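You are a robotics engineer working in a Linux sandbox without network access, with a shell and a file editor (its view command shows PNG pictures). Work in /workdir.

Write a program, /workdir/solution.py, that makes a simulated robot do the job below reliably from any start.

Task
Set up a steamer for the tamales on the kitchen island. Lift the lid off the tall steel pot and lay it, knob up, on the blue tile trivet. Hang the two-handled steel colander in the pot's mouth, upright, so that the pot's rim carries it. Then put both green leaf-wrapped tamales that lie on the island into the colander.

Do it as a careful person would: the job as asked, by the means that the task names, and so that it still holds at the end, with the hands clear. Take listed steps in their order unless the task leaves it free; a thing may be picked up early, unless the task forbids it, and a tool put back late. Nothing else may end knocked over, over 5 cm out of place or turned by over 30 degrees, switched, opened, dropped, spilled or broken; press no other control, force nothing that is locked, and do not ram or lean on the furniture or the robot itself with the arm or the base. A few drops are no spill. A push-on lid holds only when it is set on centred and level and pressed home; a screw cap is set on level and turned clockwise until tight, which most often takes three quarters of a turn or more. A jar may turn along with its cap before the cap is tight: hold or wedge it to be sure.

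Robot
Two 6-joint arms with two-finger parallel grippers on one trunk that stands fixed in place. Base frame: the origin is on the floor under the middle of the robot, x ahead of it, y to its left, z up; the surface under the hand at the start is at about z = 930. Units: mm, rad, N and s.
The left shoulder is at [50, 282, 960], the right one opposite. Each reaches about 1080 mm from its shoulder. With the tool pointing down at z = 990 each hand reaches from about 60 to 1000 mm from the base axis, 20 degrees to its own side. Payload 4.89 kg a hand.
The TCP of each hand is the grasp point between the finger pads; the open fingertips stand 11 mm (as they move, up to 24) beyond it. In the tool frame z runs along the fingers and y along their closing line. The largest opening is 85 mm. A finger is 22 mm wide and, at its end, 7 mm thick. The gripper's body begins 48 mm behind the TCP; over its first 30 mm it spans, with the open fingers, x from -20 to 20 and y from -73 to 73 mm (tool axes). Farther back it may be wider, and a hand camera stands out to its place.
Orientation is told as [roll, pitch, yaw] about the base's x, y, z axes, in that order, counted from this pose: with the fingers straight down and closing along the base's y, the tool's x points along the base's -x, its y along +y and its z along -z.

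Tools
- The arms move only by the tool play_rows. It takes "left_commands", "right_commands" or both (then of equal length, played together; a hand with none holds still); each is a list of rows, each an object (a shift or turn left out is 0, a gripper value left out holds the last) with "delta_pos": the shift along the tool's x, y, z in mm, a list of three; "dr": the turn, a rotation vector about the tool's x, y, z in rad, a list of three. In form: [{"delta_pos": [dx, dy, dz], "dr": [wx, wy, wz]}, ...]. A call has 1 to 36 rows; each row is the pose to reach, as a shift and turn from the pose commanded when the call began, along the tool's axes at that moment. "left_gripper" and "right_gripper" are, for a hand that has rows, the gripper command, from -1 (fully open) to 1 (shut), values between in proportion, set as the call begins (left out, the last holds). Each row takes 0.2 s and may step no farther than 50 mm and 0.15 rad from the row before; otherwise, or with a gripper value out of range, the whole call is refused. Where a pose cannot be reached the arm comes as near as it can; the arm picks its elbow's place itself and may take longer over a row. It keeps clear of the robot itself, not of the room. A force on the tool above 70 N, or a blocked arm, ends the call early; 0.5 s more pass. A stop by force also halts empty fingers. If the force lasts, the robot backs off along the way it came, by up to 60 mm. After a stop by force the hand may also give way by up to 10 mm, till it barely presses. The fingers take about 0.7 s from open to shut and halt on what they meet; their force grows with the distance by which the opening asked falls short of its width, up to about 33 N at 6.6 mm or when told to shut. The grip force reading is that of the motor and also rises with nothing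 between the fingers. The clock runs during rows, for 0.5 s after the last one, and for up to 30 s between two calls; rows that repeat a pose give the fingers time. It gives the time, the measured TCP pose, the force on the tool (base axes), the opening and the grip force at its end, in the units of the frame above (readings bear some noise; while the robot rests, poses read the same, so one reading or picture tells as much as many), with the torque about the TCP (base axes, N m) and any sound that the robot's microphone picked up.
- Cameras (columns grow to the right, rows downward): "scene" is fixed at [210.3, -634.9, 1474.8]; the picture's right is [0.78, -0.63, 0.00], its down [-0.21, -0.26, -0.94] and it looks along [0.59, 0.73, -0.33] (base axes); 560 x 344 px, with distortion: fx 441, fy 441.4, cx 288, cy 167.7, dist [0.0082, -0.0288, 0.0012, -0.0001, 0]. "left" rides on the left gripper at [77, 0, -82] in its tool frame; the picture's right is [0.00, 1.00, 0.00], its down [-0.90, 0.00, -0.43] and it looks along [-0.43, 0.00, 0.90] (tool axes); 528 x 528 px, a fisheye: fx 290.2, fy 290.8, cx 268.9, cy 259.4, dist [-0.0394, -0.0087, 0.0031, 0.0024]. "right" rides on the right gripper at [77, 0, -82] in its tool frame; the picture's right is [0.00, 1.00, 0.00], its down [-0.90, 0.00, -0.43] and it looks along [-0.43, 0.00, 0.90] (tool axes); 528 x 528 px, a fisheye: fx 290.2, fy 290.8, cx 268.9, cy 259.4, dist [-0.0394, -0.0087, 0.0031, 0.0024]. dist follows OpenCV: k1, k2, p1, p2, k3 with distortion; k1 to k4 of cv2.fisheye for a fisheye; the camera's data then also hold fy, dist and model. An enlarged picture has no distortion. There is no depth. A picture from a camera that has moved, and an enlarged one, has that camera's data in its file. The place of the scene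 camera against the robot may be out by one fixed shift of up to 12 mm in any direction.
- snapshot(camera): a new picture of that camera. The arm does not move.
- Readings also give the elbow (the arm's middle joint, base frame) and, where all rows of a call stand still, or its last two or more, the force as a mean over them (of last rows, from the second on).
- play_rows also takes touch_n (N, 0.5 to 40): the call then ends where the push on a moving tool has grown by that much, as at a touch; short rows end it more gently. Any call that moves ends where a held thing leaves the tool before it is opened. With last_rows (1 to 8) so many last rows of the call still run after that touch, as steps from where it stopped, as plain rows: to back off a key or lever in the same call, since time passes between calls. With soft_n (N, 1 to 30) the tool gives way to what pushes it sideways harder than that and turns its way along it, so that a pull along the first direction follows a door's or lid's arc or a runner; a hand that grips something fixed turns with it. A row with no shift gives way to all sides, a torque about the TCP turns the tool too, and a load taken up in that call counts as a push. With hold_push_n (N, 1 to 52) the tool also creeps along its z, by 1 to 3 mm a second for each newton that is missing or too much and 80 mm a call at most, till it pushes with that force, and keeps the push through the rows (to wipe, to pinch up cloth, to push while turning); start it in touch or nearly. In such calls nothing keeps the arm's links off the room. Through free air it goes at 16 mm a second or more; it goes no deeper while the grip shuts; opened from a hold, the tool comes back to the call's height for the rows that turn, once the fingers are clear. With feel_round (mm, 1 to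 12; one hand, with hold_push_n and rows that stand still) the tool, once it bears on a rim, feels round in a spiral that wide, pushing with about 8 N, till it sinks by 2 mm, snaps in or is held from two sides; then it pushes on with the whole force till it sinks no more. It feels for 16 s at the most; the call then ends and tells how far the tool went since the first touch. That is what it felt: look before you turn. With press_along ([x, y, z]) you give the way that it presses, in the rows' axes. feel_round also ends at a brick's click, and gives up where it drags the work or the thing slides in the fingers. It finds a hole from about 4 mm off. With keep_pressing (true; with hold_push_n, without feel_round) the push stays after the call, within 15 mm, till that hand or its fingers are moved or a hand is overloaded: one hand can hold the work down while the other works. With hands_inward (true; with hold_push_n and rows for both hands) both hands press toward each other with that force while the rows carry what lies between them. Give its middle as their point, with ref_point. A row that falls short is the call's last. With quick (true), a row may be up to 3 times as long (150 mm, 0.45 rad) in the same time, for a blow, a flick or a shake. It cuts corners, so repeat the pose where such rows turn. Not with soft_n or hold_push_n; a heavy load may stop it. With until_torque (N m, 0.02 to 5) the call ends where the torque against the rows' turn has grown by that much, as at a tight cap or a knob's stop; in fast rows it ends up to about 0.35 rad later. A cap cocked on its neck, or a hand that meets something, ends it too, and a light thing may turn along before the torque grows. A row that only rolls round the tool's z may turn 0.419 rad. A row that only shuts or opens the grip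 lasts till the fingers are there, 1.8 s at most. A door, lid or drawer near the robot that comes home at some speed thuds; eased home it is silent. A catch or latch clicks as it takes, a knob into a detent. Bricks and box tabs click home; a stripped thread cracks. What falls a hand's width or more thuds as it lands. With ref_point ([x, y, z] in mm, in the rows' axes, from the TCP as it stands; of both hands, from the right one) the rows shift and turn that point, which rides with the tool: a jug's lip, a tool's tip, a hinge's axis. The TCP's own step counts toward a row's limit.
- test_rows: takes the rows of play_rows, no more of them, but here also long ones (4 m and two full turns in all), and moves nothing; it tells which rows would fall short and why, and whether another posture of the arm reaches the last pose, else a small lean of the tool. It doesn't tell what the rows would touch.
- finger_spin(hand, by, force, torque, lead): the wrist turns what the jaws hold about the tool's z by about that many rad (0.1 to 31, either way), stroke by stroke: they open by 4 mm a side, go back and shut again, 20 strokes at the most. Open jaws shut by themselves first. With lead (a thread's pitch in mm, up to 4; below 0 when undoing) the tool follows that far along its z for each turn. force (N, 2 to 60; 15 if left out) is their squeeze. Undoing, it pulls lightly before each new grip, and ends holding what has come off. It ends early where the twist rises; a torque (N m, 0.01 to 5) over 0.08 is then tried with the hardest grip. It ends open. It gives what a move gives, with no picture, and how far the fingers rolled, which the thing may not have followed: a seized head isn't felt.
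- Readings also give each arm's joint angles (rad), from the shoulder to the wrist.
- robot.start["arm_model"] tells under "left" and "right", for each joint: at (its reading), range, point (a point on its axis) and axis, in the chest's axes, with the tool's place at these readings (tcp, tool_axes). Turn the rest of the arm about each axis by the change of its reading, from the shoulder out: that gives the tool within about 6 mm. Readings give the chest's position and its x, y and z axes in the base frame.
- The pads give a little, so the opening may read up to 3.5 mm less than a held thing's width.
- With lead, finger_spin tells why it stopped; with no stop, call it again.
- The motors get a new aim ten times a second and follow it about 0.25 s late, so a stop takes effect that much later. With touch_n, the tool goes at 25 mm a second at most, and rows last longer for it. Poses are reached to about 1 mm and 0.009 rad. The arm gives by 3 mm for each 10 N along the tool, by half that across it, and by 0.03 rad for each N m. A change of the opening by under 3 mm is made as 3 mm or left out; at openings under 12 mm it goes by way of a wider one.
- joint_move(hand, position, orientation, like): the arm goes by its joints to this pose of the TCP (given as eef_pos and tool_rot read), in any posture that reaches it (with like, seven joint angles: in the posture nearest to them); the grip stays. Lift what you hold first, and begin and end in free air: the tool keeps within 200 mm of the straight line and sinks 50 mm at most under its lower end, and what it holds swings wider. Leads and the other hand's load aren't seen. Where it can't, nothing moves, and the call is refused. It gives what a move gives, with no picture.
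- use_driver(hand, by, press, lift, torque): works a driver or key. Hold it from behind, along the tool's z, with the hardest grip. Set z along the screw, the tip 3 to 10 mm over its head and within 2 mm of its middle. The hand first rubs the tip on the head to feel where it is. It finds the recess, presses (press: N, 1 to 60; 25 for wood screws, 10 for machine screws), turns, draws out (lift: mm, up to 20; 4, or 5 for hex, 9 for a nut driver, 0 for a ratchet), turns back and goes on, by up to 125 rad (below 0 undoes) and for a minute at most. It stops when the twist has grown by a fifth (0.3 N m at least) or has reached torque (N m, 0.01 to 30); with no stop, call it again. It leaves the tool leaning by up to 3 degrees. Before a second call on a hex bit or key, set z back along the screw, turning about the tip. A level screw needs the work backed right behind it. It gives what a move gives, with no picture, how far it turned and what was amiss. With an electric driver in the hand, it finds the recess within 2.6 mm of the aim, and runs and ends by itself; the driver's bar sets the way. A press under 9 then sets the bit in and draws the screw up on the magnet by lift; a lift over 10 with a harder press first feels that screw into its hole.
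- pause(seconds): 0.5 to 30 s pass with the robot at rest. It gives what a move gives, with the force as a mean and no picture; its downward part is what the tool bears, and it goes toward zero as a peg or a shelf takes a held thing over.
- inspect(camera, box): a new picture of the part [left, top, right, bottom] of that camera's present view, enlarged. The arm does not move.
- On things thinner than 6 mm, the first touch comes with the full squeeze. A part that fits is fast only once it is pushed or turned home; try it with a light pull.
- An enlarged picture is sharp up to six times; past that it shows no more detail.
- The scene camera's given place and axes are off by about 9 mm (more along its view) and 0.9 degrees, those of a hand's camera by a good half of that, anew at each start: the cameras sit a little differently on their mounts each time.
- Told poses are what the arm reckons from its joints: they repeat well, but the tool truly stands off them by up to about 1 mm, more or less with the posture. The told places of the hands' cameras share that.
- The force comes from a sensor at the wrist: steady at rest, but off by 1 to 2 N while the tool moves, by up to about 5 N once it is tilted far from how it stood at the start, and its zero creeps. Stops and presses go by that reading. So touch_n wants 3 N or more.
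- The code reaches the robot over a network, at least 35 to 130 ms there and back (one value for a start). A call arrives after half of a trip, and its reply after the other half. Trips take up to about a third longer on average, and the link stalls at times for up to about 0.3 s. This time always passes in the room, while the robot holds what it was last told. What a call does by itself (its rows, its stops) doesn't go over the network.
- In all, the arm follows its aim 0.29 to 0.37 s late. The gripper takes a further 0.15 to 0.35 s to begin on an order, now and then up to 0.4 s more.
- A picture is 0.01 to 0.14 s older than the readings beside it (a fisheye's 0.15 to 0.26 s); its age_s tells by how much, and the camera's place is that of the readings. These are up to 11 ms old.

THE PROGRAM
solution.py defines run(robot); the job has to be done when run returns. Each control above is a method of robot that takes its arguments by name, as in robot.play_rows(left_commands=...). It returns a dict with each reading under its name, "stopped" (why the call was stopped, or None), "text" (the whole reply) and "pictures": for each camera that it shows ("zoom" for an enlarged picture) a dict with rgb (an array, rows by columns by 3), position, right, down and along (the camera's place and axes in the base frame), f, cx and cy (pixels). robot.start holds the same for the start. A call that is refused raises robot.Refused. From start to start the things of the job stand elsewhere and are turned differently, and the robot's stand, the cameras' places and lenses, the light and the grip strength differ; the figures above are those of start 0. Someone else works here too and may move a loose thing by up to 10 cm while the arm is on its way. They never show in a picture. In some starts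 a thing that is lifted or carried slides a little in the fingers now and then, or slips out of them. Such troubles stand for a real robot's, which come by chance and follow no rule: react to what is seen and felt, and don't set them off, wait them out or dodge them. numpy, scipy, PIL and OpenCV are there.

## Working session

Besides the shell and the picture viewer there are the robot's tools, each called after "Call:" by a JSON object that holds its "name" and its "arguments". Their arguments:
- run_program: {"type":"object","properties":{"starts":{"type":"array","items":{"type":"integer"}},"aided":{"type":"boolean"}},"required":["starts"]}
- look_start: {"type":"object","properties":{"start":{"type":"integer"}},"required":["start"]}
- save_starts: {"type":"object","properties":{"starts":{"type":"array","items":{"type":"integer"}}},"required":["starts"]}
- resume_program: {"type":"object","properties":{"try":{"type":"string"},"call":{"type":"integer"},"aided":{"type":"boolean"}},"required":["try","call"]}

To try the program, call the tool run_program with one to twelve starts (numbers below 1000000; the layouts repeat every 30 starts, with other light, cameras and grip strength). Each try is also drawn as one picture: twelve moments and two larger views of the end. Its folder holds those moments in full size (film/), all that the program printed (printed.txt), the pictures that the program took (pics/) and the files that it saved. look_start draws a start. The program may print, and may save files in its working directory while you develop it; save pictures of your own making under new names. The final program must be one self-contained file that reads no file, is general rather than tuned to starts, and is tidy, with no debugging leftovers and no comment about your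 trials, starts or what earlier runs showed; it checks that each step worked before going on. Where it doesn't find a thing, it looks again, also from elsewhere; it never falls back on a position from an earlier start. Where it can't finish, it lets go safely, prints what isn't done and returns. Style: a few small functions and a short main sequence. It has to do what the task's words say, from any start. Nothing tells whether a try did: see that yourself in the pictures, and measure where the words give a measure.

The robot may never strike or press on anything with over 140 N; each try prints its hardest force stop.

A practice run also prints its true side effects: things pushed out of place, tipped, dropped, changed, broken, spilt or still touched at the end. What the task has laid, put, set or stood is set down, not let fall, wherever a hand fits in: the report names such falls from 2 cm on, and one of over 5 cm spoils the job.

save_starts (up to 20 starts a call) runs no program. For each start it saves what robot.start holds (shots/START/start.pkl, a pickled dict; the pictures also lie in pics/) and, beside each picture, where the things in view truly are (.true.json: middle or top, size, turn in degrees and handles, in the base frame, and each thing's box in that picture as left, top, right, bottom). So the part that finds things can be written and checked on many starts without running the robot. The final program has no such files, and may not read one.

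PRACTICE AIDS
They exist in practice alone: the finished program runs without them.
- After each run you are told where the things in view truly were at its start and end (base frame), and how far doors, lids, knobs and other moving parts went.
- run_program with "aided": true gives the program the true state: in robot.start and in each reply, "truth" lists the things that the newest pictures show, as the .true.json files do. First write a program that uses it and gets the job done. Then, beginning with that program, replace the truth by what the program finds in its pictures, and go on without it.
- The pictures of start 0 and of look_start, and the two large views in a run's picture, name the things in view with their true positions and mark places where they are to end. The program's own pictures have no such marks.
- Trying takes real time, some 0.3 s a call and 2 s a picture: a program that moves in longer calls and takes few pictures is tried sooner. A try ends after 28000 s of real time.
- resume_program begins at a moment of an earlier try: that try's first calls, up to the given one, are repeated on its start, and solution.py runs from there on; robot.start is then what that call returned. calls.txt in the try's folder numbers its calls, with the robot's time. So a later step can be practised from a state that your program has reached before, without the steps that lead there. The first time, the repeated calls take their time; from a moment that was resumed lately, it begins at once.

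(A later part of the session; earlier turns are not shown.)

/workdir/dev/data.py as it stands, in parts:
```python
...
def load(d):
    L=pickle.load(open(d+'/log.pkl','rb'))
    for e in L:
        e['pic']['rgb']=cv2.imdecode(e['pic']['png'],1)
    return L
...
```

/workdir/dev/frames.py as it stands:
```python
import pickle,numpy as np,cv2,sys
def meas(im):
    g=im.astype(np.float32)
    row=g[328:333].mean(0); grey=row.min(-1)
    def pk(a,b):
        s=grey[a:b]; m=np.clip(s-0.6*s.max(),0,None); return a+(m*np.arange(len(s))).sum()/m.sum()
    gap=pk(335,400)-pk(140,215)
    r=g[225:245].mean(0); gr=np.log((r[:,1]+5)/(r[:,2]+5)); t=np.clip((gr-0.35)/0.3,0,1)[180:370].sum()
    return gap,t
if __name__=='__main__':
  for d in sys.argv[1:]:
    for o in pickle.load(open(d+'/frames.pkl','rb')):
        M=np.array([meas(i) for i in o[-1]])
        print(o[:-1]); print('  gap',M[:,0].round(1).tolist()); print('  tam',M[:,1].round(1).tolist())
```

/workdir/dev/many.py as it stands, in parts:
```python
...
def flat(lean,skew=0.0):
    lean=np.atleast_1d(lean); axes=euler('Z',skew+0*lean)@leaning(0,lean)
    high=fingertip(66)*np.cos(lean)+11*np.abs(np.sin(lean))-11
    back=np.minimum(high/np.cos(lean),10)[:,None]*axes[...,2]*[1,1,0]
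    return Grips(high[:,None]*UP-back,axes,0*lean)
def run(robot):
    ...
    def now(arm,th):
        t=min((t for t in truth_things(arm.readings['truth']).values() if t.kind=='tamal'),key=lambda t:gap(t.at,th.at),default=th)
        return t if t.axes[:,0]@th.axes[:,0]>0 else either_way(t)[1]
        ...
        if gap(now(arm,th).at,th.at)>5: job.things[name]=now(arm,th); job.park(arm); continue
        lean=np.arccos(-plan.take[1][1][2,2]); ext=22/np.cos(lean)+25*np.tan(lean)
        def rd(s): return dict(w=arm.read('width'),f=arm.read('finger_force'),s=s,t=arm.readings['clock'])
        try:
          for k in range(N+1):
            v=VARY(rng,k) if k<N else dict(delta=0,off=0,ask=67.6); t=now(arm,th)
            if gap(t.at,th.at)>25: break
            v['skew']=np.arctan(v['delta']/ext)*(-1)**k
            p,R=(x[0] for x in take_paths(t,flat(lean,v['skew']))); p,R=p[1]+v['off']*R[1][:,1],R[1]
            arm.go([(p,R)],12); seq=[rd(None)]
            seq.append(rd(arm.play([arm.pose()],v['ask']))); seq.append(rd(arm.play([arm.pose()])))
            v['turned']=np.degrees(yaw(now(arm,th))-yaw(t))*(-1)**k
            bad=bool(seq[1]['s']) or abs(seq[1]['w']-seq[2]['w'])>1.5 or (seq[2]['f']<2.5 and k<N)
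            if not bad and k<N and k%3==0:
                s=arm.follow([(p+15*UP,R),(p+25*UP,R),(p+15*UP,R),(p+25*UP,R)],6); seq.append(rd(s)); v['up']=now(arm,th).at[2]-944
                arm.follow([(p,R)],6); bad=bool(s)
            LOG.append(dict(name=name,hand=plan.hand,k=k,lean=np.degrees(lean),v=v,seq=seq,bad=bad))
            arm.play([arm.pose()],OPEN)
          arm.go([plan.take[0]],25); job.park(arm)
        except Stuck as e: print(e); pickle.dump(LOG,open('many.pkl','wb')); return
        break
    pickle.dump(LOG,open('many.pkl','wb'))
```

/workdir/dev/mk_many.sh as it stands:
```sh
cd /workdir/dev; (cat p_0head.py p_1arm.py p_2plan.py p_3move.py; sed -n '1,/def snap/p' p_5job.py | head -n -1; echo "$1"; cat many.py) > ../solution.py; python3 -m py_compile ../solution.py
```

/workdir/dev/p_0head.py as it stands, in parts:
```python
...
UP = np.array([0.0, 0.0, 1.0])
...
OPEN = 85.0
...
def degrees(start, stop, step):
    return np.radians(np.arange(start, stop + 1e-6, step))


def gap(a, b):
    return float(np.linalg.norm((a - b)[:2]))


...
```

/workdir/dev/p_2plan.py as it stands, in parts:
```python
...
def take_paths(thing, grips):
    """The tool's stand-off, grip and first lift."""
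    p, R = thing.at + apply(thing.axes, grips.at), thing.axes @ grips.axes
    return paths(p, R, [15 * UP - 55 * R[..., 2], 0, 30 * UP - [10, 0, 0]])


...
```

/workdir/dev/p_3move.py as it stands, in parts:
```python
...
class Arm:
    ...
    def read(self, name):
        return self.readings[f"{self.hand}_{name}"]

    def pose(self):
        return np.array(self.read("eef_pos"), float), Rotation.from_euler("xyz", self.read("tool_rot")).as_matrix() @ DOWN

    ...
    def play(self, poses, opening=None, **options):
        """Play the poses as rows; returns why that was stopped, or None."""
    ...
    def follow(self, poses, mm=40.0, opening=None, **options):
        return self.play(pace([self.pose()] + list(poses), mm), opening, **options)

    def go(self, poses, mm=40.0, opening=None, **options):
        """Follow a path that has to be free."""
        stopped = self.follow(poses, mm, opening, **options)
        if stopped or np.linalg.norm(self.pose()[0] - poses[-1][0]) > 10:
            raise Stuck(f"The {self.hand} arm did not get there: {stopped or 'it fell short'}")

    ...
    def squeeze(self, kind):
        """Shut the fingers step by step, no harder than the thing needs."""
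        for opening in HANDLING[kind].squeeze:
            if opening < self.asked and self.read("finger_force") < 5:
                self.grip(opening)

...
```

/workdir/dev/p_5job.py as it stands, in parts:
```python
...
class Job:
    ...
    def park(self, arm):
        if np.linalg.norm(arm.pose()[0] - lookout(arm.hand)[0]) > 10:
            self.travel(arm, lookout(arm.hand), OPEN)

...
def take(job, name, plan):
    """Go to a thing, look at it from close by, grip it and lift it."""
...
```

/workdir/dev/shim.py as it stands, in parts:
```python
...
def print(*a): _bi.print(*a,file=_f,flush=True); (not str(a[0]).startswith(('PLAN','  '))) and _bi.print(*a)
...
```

```bash
cd /workdir && python3 - <<'E'
s=open('dev/many.py').read()
s=s.replace("p,R=p[1]+v['off']*R[1][:,1],R[1]","p,R=p[1]+v['off']*R[1][:,1]+v.get('dz',0)*UP,R[1]")
s=s.replace("t=arm.readings['clock'])","t=arm.readings['clock'],F=arm.read('wrist_force'))")
s=s.replace("arm.follow([(p,R)],6); bad=bool(s)","arm.follow([(p-v.get('dz',0)*UP,R)],6); bad=bool(s)")
s=s.replace("            arm.play([arm.pose()],OPEN)\n","            arm.play([arm.pose()],OPEN)\n            if bad: break\n")
open('dev/many.py','w').write(s)
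E
cat > dev/manyshow.py <<'E'
import pickle,glob,sys,numpy as np
for d in sorted(sum((glob.glob('runs/'+p) for p in sys.argv[1:]),[])):
    f=glob.glob(d+'/**/many.pkl',recursive=True)
    if not f: continue
    L=pickle.load(open(f[0],'rb'))
    for name in dict.fromkeys(x['name'] for x in L):
        S=[x for x in L if x['name']==name]; a=S[0]
        def one(x):
            q,a=x['seq'],x['v']['ask']
            return f"[{x['v'].get('dz',0):.0f} {a-60:.1f} N{q[2]['F'][2]-q[0]['F'][2]:.0f} e{q[2]['w']-a:.1f}/{q[2]['f']:.0f} {q[1]['t']-q[0]['t']:.1f}s"+(f">{q[3]['w']-a:.1f}/{q[3]['f']:.0f}" if len(q)>3 else '')+('!' if x['bad'] else '')+']'
        print(d[14:],a['hand'][0],f"L{a['lean']:.0f}",''.join(one(x) for x in S))
E
bash dev/mk_many.sh "NT=2; N=9; LEANS=[8,20,32,44]; VARY=lambda r,k: dict(ask=63.5,delta=0,off=float(r.uniform(-1.5,1.5)),dz=-8.0+k//3)"
```

```text
(no output)
```

Call:
{"name": "run_program", "arguments": {"starts": [33,63,34], "aided": true}}

```text
start 33: the program ran to its end; ended at 69 s after 34 calls; force stops 0; side effects: tamal broken; picture: runs/046_start33/film.png
truly, at the start (base frame, mm): stock pot lid middle [889.0, 80.0, 1123.0], turned 86.0 degrees; tile trivet middle [889.0, 361.0, 934.0], turned -23.0 degrees; colander middle [487.0, 78.0, 992.0], turned -70.0 degrees; stock pot middle [889.0, 80.0, 1016.0], turned 86.0 degrees; leaf-wrapped tamal middle [473.0, -198.0, 944.0], turned -166.0 degrees; leaf-wrapped tamal middle [808.0, -157.0, 944.0], turned -87.0 degrees
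truly, at the end (base frame, mm): stock pot lid middle [889.0, 80.0, 1123.0], turned 86.0 degrees; tile trivet middle [889.0, 361.0, 934.0], turned -23.0 degrees; colander middle [487.0, 78.0, 992.0], turned -70.0 degrees; stock pot middle [889.0, 80.0, 1016.0], turned 86.0 degrees; leaf-wrapped tamal middle [472.0, -193.0, 944.0], turned -166.0 degrees; leaf-wrapped tamal middle [808.0, -157.0, 944.0], turned -87.0 degrees
The left arm did not get there: it fell short

start 63: the program ran to its end; ended at 176 s after 103 calls; force stops 0; side effects: none; picture: runs/046_start63/film.png
truly, at the start (base frame, mm): stock pot lid middle [889.0, 80.0, 1123.0], turned 86.0 degrees; tile trivet middle [889.0, 361.0, 934.0], turned -23.0 degrees; colander middle [487.0, 78.0, 992.0], turned -70.0 degrees; stock pot middle [889.0, 80.0, 1016.0], turned 86.0 degrees; leaf-wrapped tamal middle [473.0, -198.0, 944.0], turned -166.0 degrees; leaf-wrapped tamal middle [808.0, -157.0, 944.0], turned -87.0 degrees
truly, at the end (base frame, mm): stock pot lid middle [889.0, 80.0, 1123.0], turned 86.0 degrees; tile trivet middle [889.0, 361.0, 934.0], turned -23.0 degrees; colander middle [487.0, 78.0, 992.0], turned -70.0 degrees; stock pot middle [889.0, 80.0, 1016.0], turned 86.0 degrees; leaf-wrapped tamal middle [476.0, -208.0, 944.0], turned -166.0 degrees; leaf-wrapped tamal middle [808.0, -155.0, 944.0], turned -87.0 degrees

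start 34: the program ran to its end; ended at 65 s after 37 calls; force stops 0; side effects: none; picture: runs/046_start34/film.png
truly, at the start (base frame, mm): stock pot lid middle [916.0, 86.0, 1123.0], turned 172.0 degrees; tile trivet middle [937.0, 350.0, 934.0], turned -111.0 degrees; colander middle [573.0, 45.0, 992.0], turned 176.0 degrees; stock pot middle [916.0, 86.0, 1016.0], turned 172.0 degrees; leaf-wrapped tamal middle [493.0, -282.0, 944.0], turned 56.0 degrees; leaf-wrapped tamal middle [936.0, -262.0, 944.0], turned 1.0 degrees
truly, at the end (base frame, mm): stock pot lid middle [916.0, 86.0, 1123.0], turned 172.0 degrees; tile trivet middle [937.0, 350.0, 934.0], turned -111.0 degrees; colander middle [573.0, 45.0, 992.0], turned 176.0 degrees; stock pot middle [916.0, 86.0, 1016.0], turned 172.0 degrees; leaf-wrapped tamal middle [496.0, -277.0, 944.0], turned 56.0 degrees; leaf-wrapped tamal middle [936.0, -262.0, 944.0], turned 1.0 degrees
The right arm did not get there: it fell short
```

```bash
cd /workdir && python3 dev/manyshow.py '046*'
```

```text
33 l L8 [-8 3.5 N14 e2.1/14 2.3s>1.3/10][-8 3.5 N10 e2.1/9 1.6s][-8 3.5 N13 e1.6/11 2.7s][-7 3.5 N11 e2.4/14 2.7s>1.6/8][-7 3.5 N12 e1.6/10 2.3s][-7 3.5 N12 e0.5/7 2.8s!]
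34 r L32 [-8 3.5 N15 e2.4/14 2.2s>1.8/9][-8 3.5 N15 e2.4/14 2.1s][-8 3.5 N14 e2.4/12 2.6s][-7 3.5 N13 e3.4/20 2.1s>1.8/8][-7 3.5 N12 e2.1/10 2.4s][-7 3.5 N15 e2.1/14 2.8s][-6 3.5 N12 e3.4/14 1.7s!]
63 l L8 [-8 3.5 N10 e2.0/14 2.0s>2.0/10][-8 3.5 N9 e2.5/12 2.1s][-8 3.5 N12 e2.5/12 2.3s][-7 3.5 N14 e3.0/17 2.3s>1.6/11][-7 3.5 N8 e2.0/11 2.1s][-7 3.5 N13 e2.0/14 2.5s][-6 3.5 N13 e2.5/18 1.7s>2.0/9][-6 3.5 N6 e2.5/12 1.9s][-6 3.5 N12 e2.5/13 1.9s][0 7.6 N5 e0.5/5 1.7s]
63 r L8 [-8 3.5 N12 e2.5/14 1.9s>2.0/10][-8 3.5 N12 e2.0/14 1.9s][-8 3.5 N10 e2.5/18 1.7s][-7 3.5 N12 e2.5/16 2.1s>2.0/9][-7 3.5 N9 e2.5/12 2.1s][-7 3.5 N12 e2.5/16 2.5s][-6 3.5 N14 e2.0/12 2.5s>1.6/11][-6 3.5 N8 e2.0/13 2.3s][-6 3.5 N12 e2.5/12 1.9s][0 7.6 N9 e0.7/6 1.4s]
```

```bash
cd /workdir && cat > solution.py <<'E'
import numpy as np, pickle
def run(robot):
    h='left'; out=[]
    for k in range(6):
        t0=robot.pause(seconds=.5)['clock']
        r=robot.play_rows(left_commands=[{"delta_pos":[1.2*(-1)**k,0,0]}],left_gripper=1-2*64.5/85)
        print(round(r['clock']-t0,1),r[h+'_width'],r[h+'_finger_force'],r['stopped'],end=' ')
        ims=[robot.snapshot(camera=h)['pictures'][h]['rgb'] for k in range(22)]
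        r=robot.pause(seconds=.5); print(round(r['clock']-t0,1),r[h+'_width'],r[h+'_finger_force'],r['stopped'])
        out.append((r[h+'_width'],ims))
        if r[h+'_finger_force']<2.5: break
        robot.play_rows(left_commands=[{"delta_pos":[0,0,0]}],left_gripper=-1)
    pickle.dump(out,open('frames.pkl','wb'))
E
```

```text
(no output)
```

Call:
{"name": "resume_program", "arguments": {"try": "019_start33", "call": 74}}

```text
start 33: the program ran to its end; ended at 151 s after 25 calls; force stops 0; side effects: tamal broken; picture: runs/047_start33/film.png
truly, at the start (base frame, mm): stock pot lid middle [889.0, 80.0, 1123.0], turned 86.0 degrees; tile trivet middle [889.0, 361.0, 934.0], turned -23.0 degrees; colander middle [487.0, 78.0, 992.0], turned -70.0 degrees; stock pot middle [889.0, 80.0, 1016.0], turned 86.0 degrees; leaf-wrapped tamal middle [473.0, -198.0, 944.0], turned -166.0 degrees; leaf-wrapped tamal middle [808.0, -157.0, 944.0], turned -87.0 degrees
truly, at the end (base frame, mm): stock pot lid middle [885.0, 360.0, 965.0], turned 82.0 degrees; tile trivet middle [889.0, 361.0, 934.0], turned -23.0 degrees; colander middle [889.0, 82.0, 1087.0], turned -109.0 degrees; stock pot middle [889.0, 81.0, 1016.0], turned 86.0 degrees; leaf-wrapped tamal middle [474.0, -197.0, 944.0], turned -166.0 degrees; leaf-wrapped tamal middle [808.0, -157.0, 944.0], turned -87.0 degrees
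1.6 60.8 23.5 None 4.1 65.1 0.1 None
```

```bash
cd /workdir && python3 dev/frames.py runs/047*
```

```text
(65.1,)
  gap [188.5, 186.2, 181.5, 177.8, 175.7, 177.6, 193.8, 212.7, 212.1, 210.3, 195.7, 189.6, 189.3, 189.3, 189.3, 189.2, 189.3, 189.3, 189.3, 189.3, 189.3, 189.3]
  tam [137.0, 140.1, 137.8, 139.1, 142.9, 145.1, 147.1, 148.2, 148.0, 148.1, 148.3, 148.4, 148.6, 149.6, 148.4, 149.7, 149.8, 150.3, 150.6, 150.8, 150.4, 150.7]
```

```bash
cd /workdir && python3 - <<'E'
import pickle,glob,numpy as np
for d in sorted(glob.glob('runs/046*')):
    L=pickle.load(open(glob.glob(d+'/**/many.pkl',recursive=True)[0],'rb'))
    print(d[14:],' '.join(f"{x['seq'][0]['F'][2]:.0f}>{x['seq'][1]['F'][2]:.0f}>{x['seq'][2]['F'][2]:.0f}" for x in L))
    print([ (x['seq'][1]['w'],x['seq'][1]['f'],x['seq'][2]['w'],x['seq'][2]['f'],[q['s'] for q in x['seq']]) for x in L if x['bad']])
E
```

```text
33 0>13>14 0>12>10 12>25>24 23>35>35 -0>11>12 8>24>20
[(62.4, 11.0, 64.0, 7.0, [None, None, None])]
34 2>17>17 2>17>17 18>32>32 34>45>46 1>13>13 12>28>28 25>37>37
[(64.6, 21.3, 66.9, 14.0, [None, None, None])]
63 0>11>10 0>7>9 5>18>18 11>26>25 0>7>8 2>16>15 7>20>20 0>7>7 0>11>12 0>4>5 1>14>13 0>12>12 11>23>21 20>34>32 0>9>9 6>19>18 11>26>26 0>8>8 3>15>15 0>10>9
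[]
```

```bash
cd /workdir && cat > solution.py <<'E'
def run(robot):
    h='right'
    def g(a):
        t=robot.pause(seconds=.5)['clock']
        r=robot.play_rows(right_commands=[{"delta_pos":[0,0,0]}],right_gripper=1-2*a/85); t=r['clock']-t
        r=robot.pause(seconds=.5)
        return f"{a}:{r[h+'_width']}({t:.1f})"
    for d in (0.3,0.6,1.0,1.3,1.6,2.0,2.5,3.0):
        g(85); print(g(67.2),g(round(67.2-d,1)),g(round(67.2-d,1)))
    g(85); print(g(67.2),g(66.2),g(65.2),g(64.2),g(63.2),g(62.2))
E
```

```text
(no output)
```

Call:
{"name": "resume_program", "arguments": {"try": "019_start33", "call": 74}}

```text
start 33: the program ran to its end; ended at 275 s after 117 calls; force stops 0; side effects: none; picture: runs/048_start33/film.png
truly, at the start (base frame, mm): stock pot lid middle [889.0, 80.0, 1123.0], turned 86.0 degrees; tile trivet middle [889.0, 361.0, 934.0], turned -23.0 degrees; colander middle [487.0, 78.0, 992.0], turned -70.0 degrees; stock pot middle [889.0, 80.0, 1016.0], turned 86.0 degrees; leaf-wrapped tamal middle [473.0, -198.0, 944.0], turned -166.0 degrees; leaf-wrapped tamal middle [808.0, -157.0, 944.0], turned -87.0 degrees
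truly, at the end (base frame, mm): stock pot lid middle [885.0, 360.0, 965.0], turned 82.0 degrees; tile trivet middle [889.0, 361.0, 934.0], turned -23.0 degrees; colander middle [889.0, 82.0, 1087.0], turned -109.0 degrees; stock pot middle [889.0, 81.0, 1016.0], turned 86.0 degrees; leaf-wrapped tamal middle [473.0, -198.0, 944.0], turned -166.0 degrees; leaf-wrapped tamal middle [808.0, -157.0, 944.0], turned -87.0 degrees
67.2:67.2(1.5) 66.9:67.2(1.0) 66.9:67.2(0.9)
67.2:67.2(1.3) 66.6:67.2(1.0) 66.6:67.2(0.9)
67.2:67.2(1.3) 66.2:67.2(1.0) 66.2:67.2(0.9)
67.2:67.2(1.5) 65.9:67.2(1.0) 65.9:67.2(0.9)
67.2:67.2(1.3) 65.6:67.2(0.9) 65.6:67.2(1.0)
67.2:67.2(1.4) 65.2:67.2(0.9) 65.2:67.2(1.0)
67.2:67.2(1.4) 64.7:64.5(1.6) 64.7:64.5(0.9)
67.2:67.2(1.5) 64.2:64.5(1.6) 64.2:64.5(0.9)
67.2:67.2(1.3) 66.2:67.2(0.9) 65.2:67.2(1.0) 64.2:64.5(1.6) 63.2:64.5(0.9) 62.2:64.5(0.9)
```

```bash
cd /workdir
python3 - <<'E'
s=open('dev/many.py').read()
head=s[:s.index("        def rd(s)")]
body='''        def rd(s): return dict(w=arm.read('width'),f=arm.read('finger_force'),s=s,t=arm.readings['clock'],F=arm.read('wrist_force'))
        contact,events=69.3,0
        try:
          for k in range(N):
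            proc=str(rng.choice(PROCS)); t=now(arm,th)
            if gap(t.at,th.at)>35 or events>=EV: break
            sgn=1 if (np.cross(th.axes[:,0],t.axes[:,0])[2]<0) else -1
            p,R=(x[0] for x in take_paths(t,flat(lean,sgn*np.arctan(5/ext)*(proc=='D')))); p,R=p[1],R[1]
            back=-np.sign((t.at-th.at)@R[:,1]+1e-3)*R[:,1]
            p=p+(4.5 if proc=='O' else rng.uniform(0,1))*back
            ask=contact-5.5
            arm.go([(p,R)],12); seq=[rd(None)]; P=arm.pose()
            exec(CODE[proc],globals(),dict(arm=arm,P=P,p=P[0],R=P[1],ask=ask,contact=contact,S=(S:=[]),back=back))
            seq.append(rd(next((s for s in S if s),None))); seq.append(rd(arm.play([arm.pose()])))
            w,f=seq[2]['w'],seq[2]['f']; est=w+f/2.5
            bad=bool(seq[1]['s']) or bool(seq[2]['s']) or abs(seq[1]['w']-w)>1.2 or est<contact-1.8
            LOG.append(dict(name=name,hand=plan.hand,k=k,lean=np.degrees(lean),proc=proc,seq=seq,bad=bad,contact=contact,events=events,ask=arm.asked))
            arm.play([arm.pose()],OPEN)
            if bad:
                events+=1; arm.play([arm.pose()]*5); t=now(arm,th)
                p,R=(x[0] for x in take_paths(t,flat(lean))); arm.go([(p[1],R[1])],12)
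                for a in np.arange(contact-1.5,45,-1.5):
                    arm.play([arm.pose()],float(a)); w,f=arm.read('width'),arm.read('finger_force'); arm.play([arm.pose()],OPEN)
                    if f>1.6: contact=w+f/2.5; break
          arm.go([plan.take[0]],25); job.park(arm)
        except Stuck as e: print(e); pickle.dump(LOG,open('many.pkl','wb')); return
        break
    pickle.dump(LOG,open('many.pkl','wb'))
CODE=dict(
A="S.append(arm.play([P],ask))",
D="S.append(arm.play([P],ask))",
O="S.append(arm.play([P],ask))",
M="S.append(arm.play([P],contact-1.4)); S.append(arm.play([arm.pose()],contact-3.95))",
P="S.append(arm.play([P],contact+2.5)); S.append(arm.play([arm.pose()],ask))",
C="S.append(arm.play([(p-7*UP,R)])); p,R=arm.pose(); S.append(arm.play([(p+z*UP,R) for z in [0,0,0,.7,1.4,2.1,2.8,3.5,4.2,4.9,5.6,7]],ask))",
Q="S.append(arm.play([(p+z*UP,R) for z in [0,0,1,2.5,4,5.5,7,8.5]],ask)); p,R=arm.pose(); S.append(arm.play([(p-5*UP,R)]))",
H="S.append(arm.play([P]*8,ask,soft_n=10))",
)
'''
open('dev/many.py','w').write(head+body)
E
cat > dev/manyshow.py <<'E'
import pickle,glob,sys,numpy as np,collections
T=collections.defaultdict(lambda:[0,0,0,0])
for d in sorted(sum((glob.glob('runs/'+p) for p in sys.argv[1:]),[])):
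    f=glob.glob(d+'/**/many.pkl',recursive=True)
    if not f: continue
    L=pickle.load(open(f[0],'rb'))
    for name in dict.fromkeys(x['name'] for x in L):
        S=[x for x in L if x['name']==name]; a=S[0]
        for x in S: i=2*(x['events']>0); T[x['proc']][i]+=x['bad']; T[x['proc']][i+1]+=1
        print(d[14:],a['hand'][0],f"L{a['lean']:.0f}",' '.join(f"{x['proc']}{x['seq'][2]['f']:.0f}"+(f"!({x['contact']:.0f})" if x['bad'] else '') for x in S))
print('fresh bad/n, dented bad/n',dict(T))
E
bash dev/mk_many.sh "NT=2; N=30; EV=3; LEANS=[20]; PROCS=list('DOMPCQH')"
```

```text
(no output)
```

Call:
{"name": "run_program", "arguments": {"starts": [33,63,34,33,63], "aided": true}}

```text
start 33: the program ran to its end; ended at 240 s after 151 calls; force stops 0; side effects: tamal broken; tamal broken; picture: runs/049_start33/film.png
truly, at the start (base frame, mm): stock pot lid middle [889.0, 80.0, 1123.0], turned 86.0 degrees; tile trivet middle [889.0, 361.0, 934.0], turned -23.0 degrees; colander middle [487.0, 78.0, 992.0], turned -70.0 degrees; stock pot middle [889.0, 80.0, 1016.0], turned 86.0 degrees; leaf-wrapped tamal middle [473.0, -198.0, 944.0], turned -166.0 degrees; leaf-wrapped tamal middle [808.0, -157.0, 944.0], turned -87.0 degrees
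truly, at the end (base frame, mm): stock pot lid middle [889.0, 80.0, 1123.0], turned 86.0 degrees; tile trivet middle [889.0, 361.0, 934.0], turned -23.0 degrees; colander middle [487.0, 78.0, 992.0], turned -70.0 degrees; stock pot middle [889.0, 80.0, 1016.0], turned 86.0 degrees; leaf-wrapped tamal middle [476.0, -196.0, 944.0], turned -166.0 degrees; leaf-wrapped tamal middle [806.0, -152.0, 944.0], turned -87.0 degrees

start 63: the program ran to its end; ended at 420 s after 278 calls; force stops 0; side effects: tamal broken; tamal broken; picture: runs/049_start63/film.png
truly, at the start (base frame, mm): stock pot lid middle [889.0, 80.0, 1123.0], turned 86.0 degrees; tile trivet middle [889.0, 361.0, 934.0], turned -23.0 degrees; colander middle [487.0, 78.0, 992.0], turned -70.0 degrees; stock pot middle [889.0, 80.0, 1016.0], turned 86.0 degrees; leaf-wrapped tamal middle [473.0, -198.0, 944.0], turned -166.0 degrees; leaf-wrapped tamal middle [808.0, -157.0, 944.0], turned -87.0 degrees
truly, at the end (base frame, mm): stock pot lid middle [889.0, 80.0, 1123.0], turned 86.0 degrees; tile trivet middle [889.0, 361.0, 934.0], turned -23.0 degrees; colander middle [487.0, 78.0, 992.0], turned -70.0 degrees; stock pot middle [889.0, 80.0, 1016.0], turned 86.0 degrees; leaf-wrapped tamal middle [482.0, -197.0, 944.0], turned -170.0 degrees; leaf-wrapped tamal middle [805.0, -145.0, 944.0], turned -87.0 degrees

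start 34: the program ran to its end; ended at 243 s after 157 calls; force stops 0; side effects: tamal broken; picture: runs/049_start34/film.png
truly, at the start (base frame, mm): stock pot lid middle [916.0, 86.0, 1123.0], turned 172.0 degrees; tile trivet middle [937.0, 350.0, 934.0], turned -111.0 degrees; colander middle [573.0, 45.0, 992.0], turned 176.0 degrees; stock pot middle [916.0, 86.0, 1016.0], turned 172.0 degrees; leaf-wrapped tamal middle [493.0, -282.0, 944.0], turned 56.0 degrees; leaf-wrapped tamal middle [936.0, -262.0, 944.0], turned 1.0 degrees
truly, at the end (base frame, mm): stock pot lid middle [916.0, 86.0, 1123.0], turned 172.0 degrees; tile trivet middle [937.0, 350.0, 934.0], turned -111.0 degrees; colander middle [573.0, 45.0, 992.0], turned 176.0 degrees; stock pot middle [916.0, 86.0, 1016.0], turned 172.0 degrees; leaf-wrapped tamal middle [499.0, -272.0, 944.0], turned 58.0 degrees; leaf-wrapped tamal middle [936.0, -262.0, 944.0], turned 1.0 degrees
```

```bash
cd /workdir && python3 dev/manyshow.py '049*'
```

```text
33 l L20 M0!(69) M7 C10 C9 O0!(64) O0!(60)
33 r L20 Q0!(69) P9 P9 O9 M7 H10 M7 C11 O11 M7 H0!(63) M5!(58)
34 r L20 D20 H8 M0!(69) Q10 P10 P10 Q11 O12 D22 Q9 D21 O10 O9 H11 C9 P10 D23 H8!(65) D22 O11 D24 H10 O11 P10 Q11 O11 C12 P10 D20 M7
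63 l L20 C8 O10 Q10 C10 C9 C10 M5 H10 D16 H1!(69) O11 Q11 C10 C10 O10 C9 Q10 M2!(65) O12 M3!(62)
63 r L20 Q10 C11 P11 M7 D16 P11 D17 M7 H10 Q10 M7 O11 Q10 C9 P2!(69) H10 Q10 H11 M7 C10 H11 H11 P10 Q10 M7 H11 C9 H11 O11 O11
fresh bad/n, dented bad/n {'M': [2, 6, 3, 10], 'C': [0, 6, 0, 10], 'O': [0, 2, 2, 15], 'Q': [1, 5, 0, 8], 'P': [1, 3, 0, 8], 'H': [1, 4, 2, 11], 'D': [0, 4, 0, 6]}
```

```bash
cd /workdir
cat >> dev/many.py <<'E'
def press(dz,wait,rate): return f"S.append(arm.play([(p-{dz}*UP,R)])); p,R=arm.pose(); S.append(arm.play([(p+max(k-{wait},0)*{rate}*UP,R) for k in range(1,int({wait}+{dz}/{rate})+1)],ask))"
CODE.update(C=press(7,3,.7),E=press(9,1,1.0),F=press(10,0,1.5))
E
bash dev/mk_many.sh "NT=2; N=36; EV=3; LEANS=[20]; PROCS=list('CEF')"
```

```text
(no output)
```

Call:
{"name": "run_program", "arguments": {"starts": [33,63,34,44], "aided": true}}

```text
start 33: the program ran to its end; ended at 517 s after 305 calls; force stops 0; side effects: tamal broken; tamal broken; picture: runs/050_start33/film.png
truly, at the start (base frame, mm): stock pot lid middle [889.0, 80.0, 1123.0], turned 86.0 degrees; tile trivet middle [889.0, 361.0, 934.0], turned -23.0 degrees; colander middle [487.0, 78.0, 992.0], turned -70.0 degrees; stock pot middle [889.0, 80.0, 1016.0], turned 86.0 degrees; leaf-wrapped tamal middle [473.0, -198.0, 944.0], turned -166.0 degrees; leaf-wrapped tamal middle [808.0, -157.0, 944.0], turned -87.0 degrees
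truly, at the end (base frame, mm): stock pot lid middle [889.0, 80.0, 1123.0], turned 86.0 degrees; tile trivet middle [889.0, 361.0, 934.0], turned -23.0 degrees; colander middle [487.0, 78.0, 992.0], turned -70.0 degrees; stock pot middle [889.0, 80.0, 1016.0], turned 86.0 degrees; leaf-wrapped tamal middle [480.0, -196.0, 944.0], turned -166.0 degrees; leaf-wrapped tamal middle [809.0, -144.0, 944.0], turned -87.0 degrees
The right arm did not get there: it fell short

start 63: the program ran to its end; ended at 596 s after 389 calls; force stops 0; side effects: tamal broken; picture: runs/050_start63/film.png
truly, at the start (base frame, mm): stock pot lid middle [889.0, 80.0, 1123.0], turned 86.0 degrees; tile trivet middle [889.0, 361.0, 934.0], turned -23.0 degrees; colander middle [487.0, 78.0, 992.0], turned -70.0 degrees; stock pot middle [889.0, 80.0, 1016.0], turned 86.0 degrees; leaf-wrapped tamal middle [473.0, -198.0, 944.0], turned -166.0 degrees; leaf-wrapped tamal middle [808.0, -157.0, 944.0], turned -87.0 degrees
truly, at the end (base frame, mm): stock pot lid middle [889.0, 80.0, 1123.0], turned 86.0 degrees; tile trivet middle [889.0, 361.0, 934.0], turned -23.0 degrees; colander middle [487.0, 78.0, 992.0], turned -70.0 degrees; stock pot middle [889.0, 80.0, 1016.0], turned 86.0 degrees; leaf-wrapped tamal middle [499.0, -209.0, 944.0], turned -166.0 degrees; leaf-wrapped tamal middle [806.0, -123.0, 944.0], turned -87.0 degrees

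start 34: the program ran to its end; ended at 16 s after 5 calls; force stops 0; side effects: tamal broken; tamal is still touched; picture: runs/050_start34/film.png
truly, at the start (base frame, mm): stock pot lid middle [916.0, 86.0, 1123.0], turned 172.0 degrees; tile trivet middle [937.0, 350.0, 934.0], turned -111.0 degrees; colander middle [573.0, 45.0, 992.0], turned 176.0 degrees; stock pot middle [916.0, 86.0, 1016.0], turned 172.0 degrees; leaf-wrapped tamal middle [493.0, -282.0, 944.0], turned 56.0 degrees; leaf-wrapped tamal middle [936.0, -262.0, 944.0], turned 1.0 degrees
truly, at the end (base frame, mm): stock pot lid middle [916.0, 86.0, 1123.0], turned 172.0 degrees; tile trivet middle [937.0, 350.0, 934.0], turned -111.0 degrees; colander middle [573.0, 45.0, 992.0], turned 176.0 degrees; stock pot middle [916.0, 86.0, 1016.0], turned 172.0 degrees; leaf-wrapped tamal middle [539.0, -248.0, 939.0], turned 55.0 degrees; leaf-wrapped tamal middle [936.0, -262.0, 944.0], turned 1.0 degrees
The right arm did not get there: it fell short

start 44: the program ran to its end; ended at 22 s after 6 calls; force stops 0; side effects: tamal broken; tamal is still touched; picture: runs/050_start44/film.png
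truly, at the start (base frame, mm): stock pot lid middle [906.0, 41.0, 1123.0], turned 175.0 degrees; tile trivet middle [827.0, 385.0, 934.0], turned 51.0 degrees; colander middle [511.0, 20.0, 992.0], turned 90.0 degrees; stock pot middle [906.0, 41.0, 1016.0], turned 175.0 degrees; leaf-wrapped tamal middle [646.0, -232.0, 944.0], turned 139.0 degrees; leaf-wrapped tamal middle [1018.0, -167.0, 944.0], turned -57.0 degrees
truly, at the end (base frame, mm): stock pot lid middle [906.0, 41.0, 1123.0], turned 175.0 degrees; tile trivet middle [827.0, 385.0, 934.0], turned 51.0 degrees; colander middle [511.0, 20.0, 992.0], turned 90.0 degrees; stock pot middle [906.0, 41.0, 1016.0], turned 175.0 degrees; leaf-wrapped tamal middle [626.0, -161.0, 941.0], turned 136.0 degrees; leaf-wrapped tamal middle [1018.0, -167.0, 944.0], turned -57.0 degrees
The right arm did not get there: it fell short
```

```bash
cd /workdir && python3 dev/manyshow.py '050*'
```

```text
33 l L20 F3!(69) E10 F0!(66) F12 E12 E10 F12 C13 C12 F10 C15 F16 E13 E13 E9!(60)
33 r L20 F1!(69) F10 F11 F12!(63) E10 F13 E12 C12 E13 E12 C10 E10 F10 C10 C14 F13 C10 E10 C13 F14 C16 C12 F14 E12 C11 C16 E13 E14 C14 C13 E15 E14 E13 E14 C15 F14
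63 l L20 C9 F10 C8 E10 F10 F9 E9 F1!(69) C9 C10 C10 C9 E9 E10 C9 C9 F8 C9 C9 F8!(65) F13 C12 C13 E12 E12 C12 F13 C12 C13 E13 C13 F12 F13 E12 E12 F13
63 r L20 F9 F10 E9 F10 E10 C9 E9 E10 F10 C10 E10 F9 E9 E10 E10 F10 E9 F10 E10 C9 F9 E9 E9 E9 E9 C11 C11 C10 E9 C9 F9 F11 C10 E9 C10 C10
fresh bad/n, dented bad/n {'F': [3, 16, 3, 21], 'E': [0, 18, 1, 26], 'C': [0, 12, 0, 30]}
```

```bash
cd /workdir
cat runs/050_start34/calls.txt; python3 - <<'E'
import pickle,glob,numpy as np
for d in sorted(glob.glob('runs/0[01][0-9]_start*')):
    f=glob.glob(d+'/calls.pkl')
    if not f: continue
    C=[c for c in pickle.load(open(f[0],'rb')) if c['truth']]
    for a,b in zip(C,C[1:]):
        for t in b['truth']:
            olds=[np.array(u['centre']) for u in a['truth'] if u['name']==t['name']]
            if not olds or len(olds)!=sum(u['name']==t['name'] for u in b['truth']): continue
            p=np.array(t['centre']); o=min(olds,key=lambda o:np.linalg.norm(o-p)); mv=np.linalg.norm(o-p)
            held=any(c['now'][h+'_finger_force']>2.5 for c in (a,b) for h in('left','right'))
            if 8<mv<130 and abs(o[2]-p[2])<3 and not held:
                D=lambda c:min(np.linalg.norm(np.array(c['now'][h+'_eef_pos'])-o) for h in('left','right'))
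                print(d[5:],b['n'],b['name'],t['name'][:12],f"moved {mv:.0f} tcp dist {D(a):.0f}->{D(b):.0f} t {a['now']['clock']:.1f}-{b['now']['clock']:.1f}")
E
```

```text
1 5.3 s play_rows
2 10.6 s play_rows
3 10.7 s snapshot
4 13.7 s play_rows
5 15.6 s play_rows
008_start7 47 play_rows leaf-wrapped moved 47 tcp dist 493->76 t 108.5-119.5
008_start7 48 snapshot leaf-wrapped moved 10 tcp dist 81->81 t 119.5-119.5
008_start7 49 play_rows leaf-wrapped moved 37 tcp dist 85->85 t 119.5-121.3
008_start8 48 play_rows leaf-wrapped moved 94 tcp dist 79->32 t 100.4-101.9
009_start11 29 play_rows colander moved 57 tcp dist 494->165 t 67.5-73.9
009_start11 31 play_rows colander moved 17 tcp dist 128->128 t 73.9-76.1
009_start15 49 play_rows leaf-wrapped moved 32 tcp dist 283->82 t 121.8-124.4
009_start15 50 snapshot leaf-wrapped moved 21 tcp dist 96->96 t 124.4-124.4
009_start15 51 play_rows leaf-wrapped moved 41 tcp dist 110->109 t 124.4-126.0
009_start16 45 play_rows leaf-wrapped moved 57 tcp dist 490->76 t 87.8-95.5
009_start16 47 play_rows leaf-wrapped moved 24 tcp dist 95->95 t 95.5-97.0
013_start0 98 play_rows leaf-wrapped moved 59 tcp dist 692->78 t 176.9-186.4
013_start0 99 pause leaf-wrapped moved 12 tcp dist 107->107 t 186.4-187.5
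013_start12 69 pause leaf-wrapped moved 72 tcp dist 77->77 t 141.7-142.7
013_start2 42 play_rows colander moved 54 tcp dist 554->165 t 73.2-81.6
013_start45 96 play_rows leaf-wrapped moved 78 tcp dist 588->76 t 174.2-190.5
013_start45 97 pause leaf-wrapped moved 10 tcp dist 106->106 t 190.5-191.5
019_start41 70 pause leaf-wrapped moved 56 tcp dist 79->79 t 135.8-136.8
```

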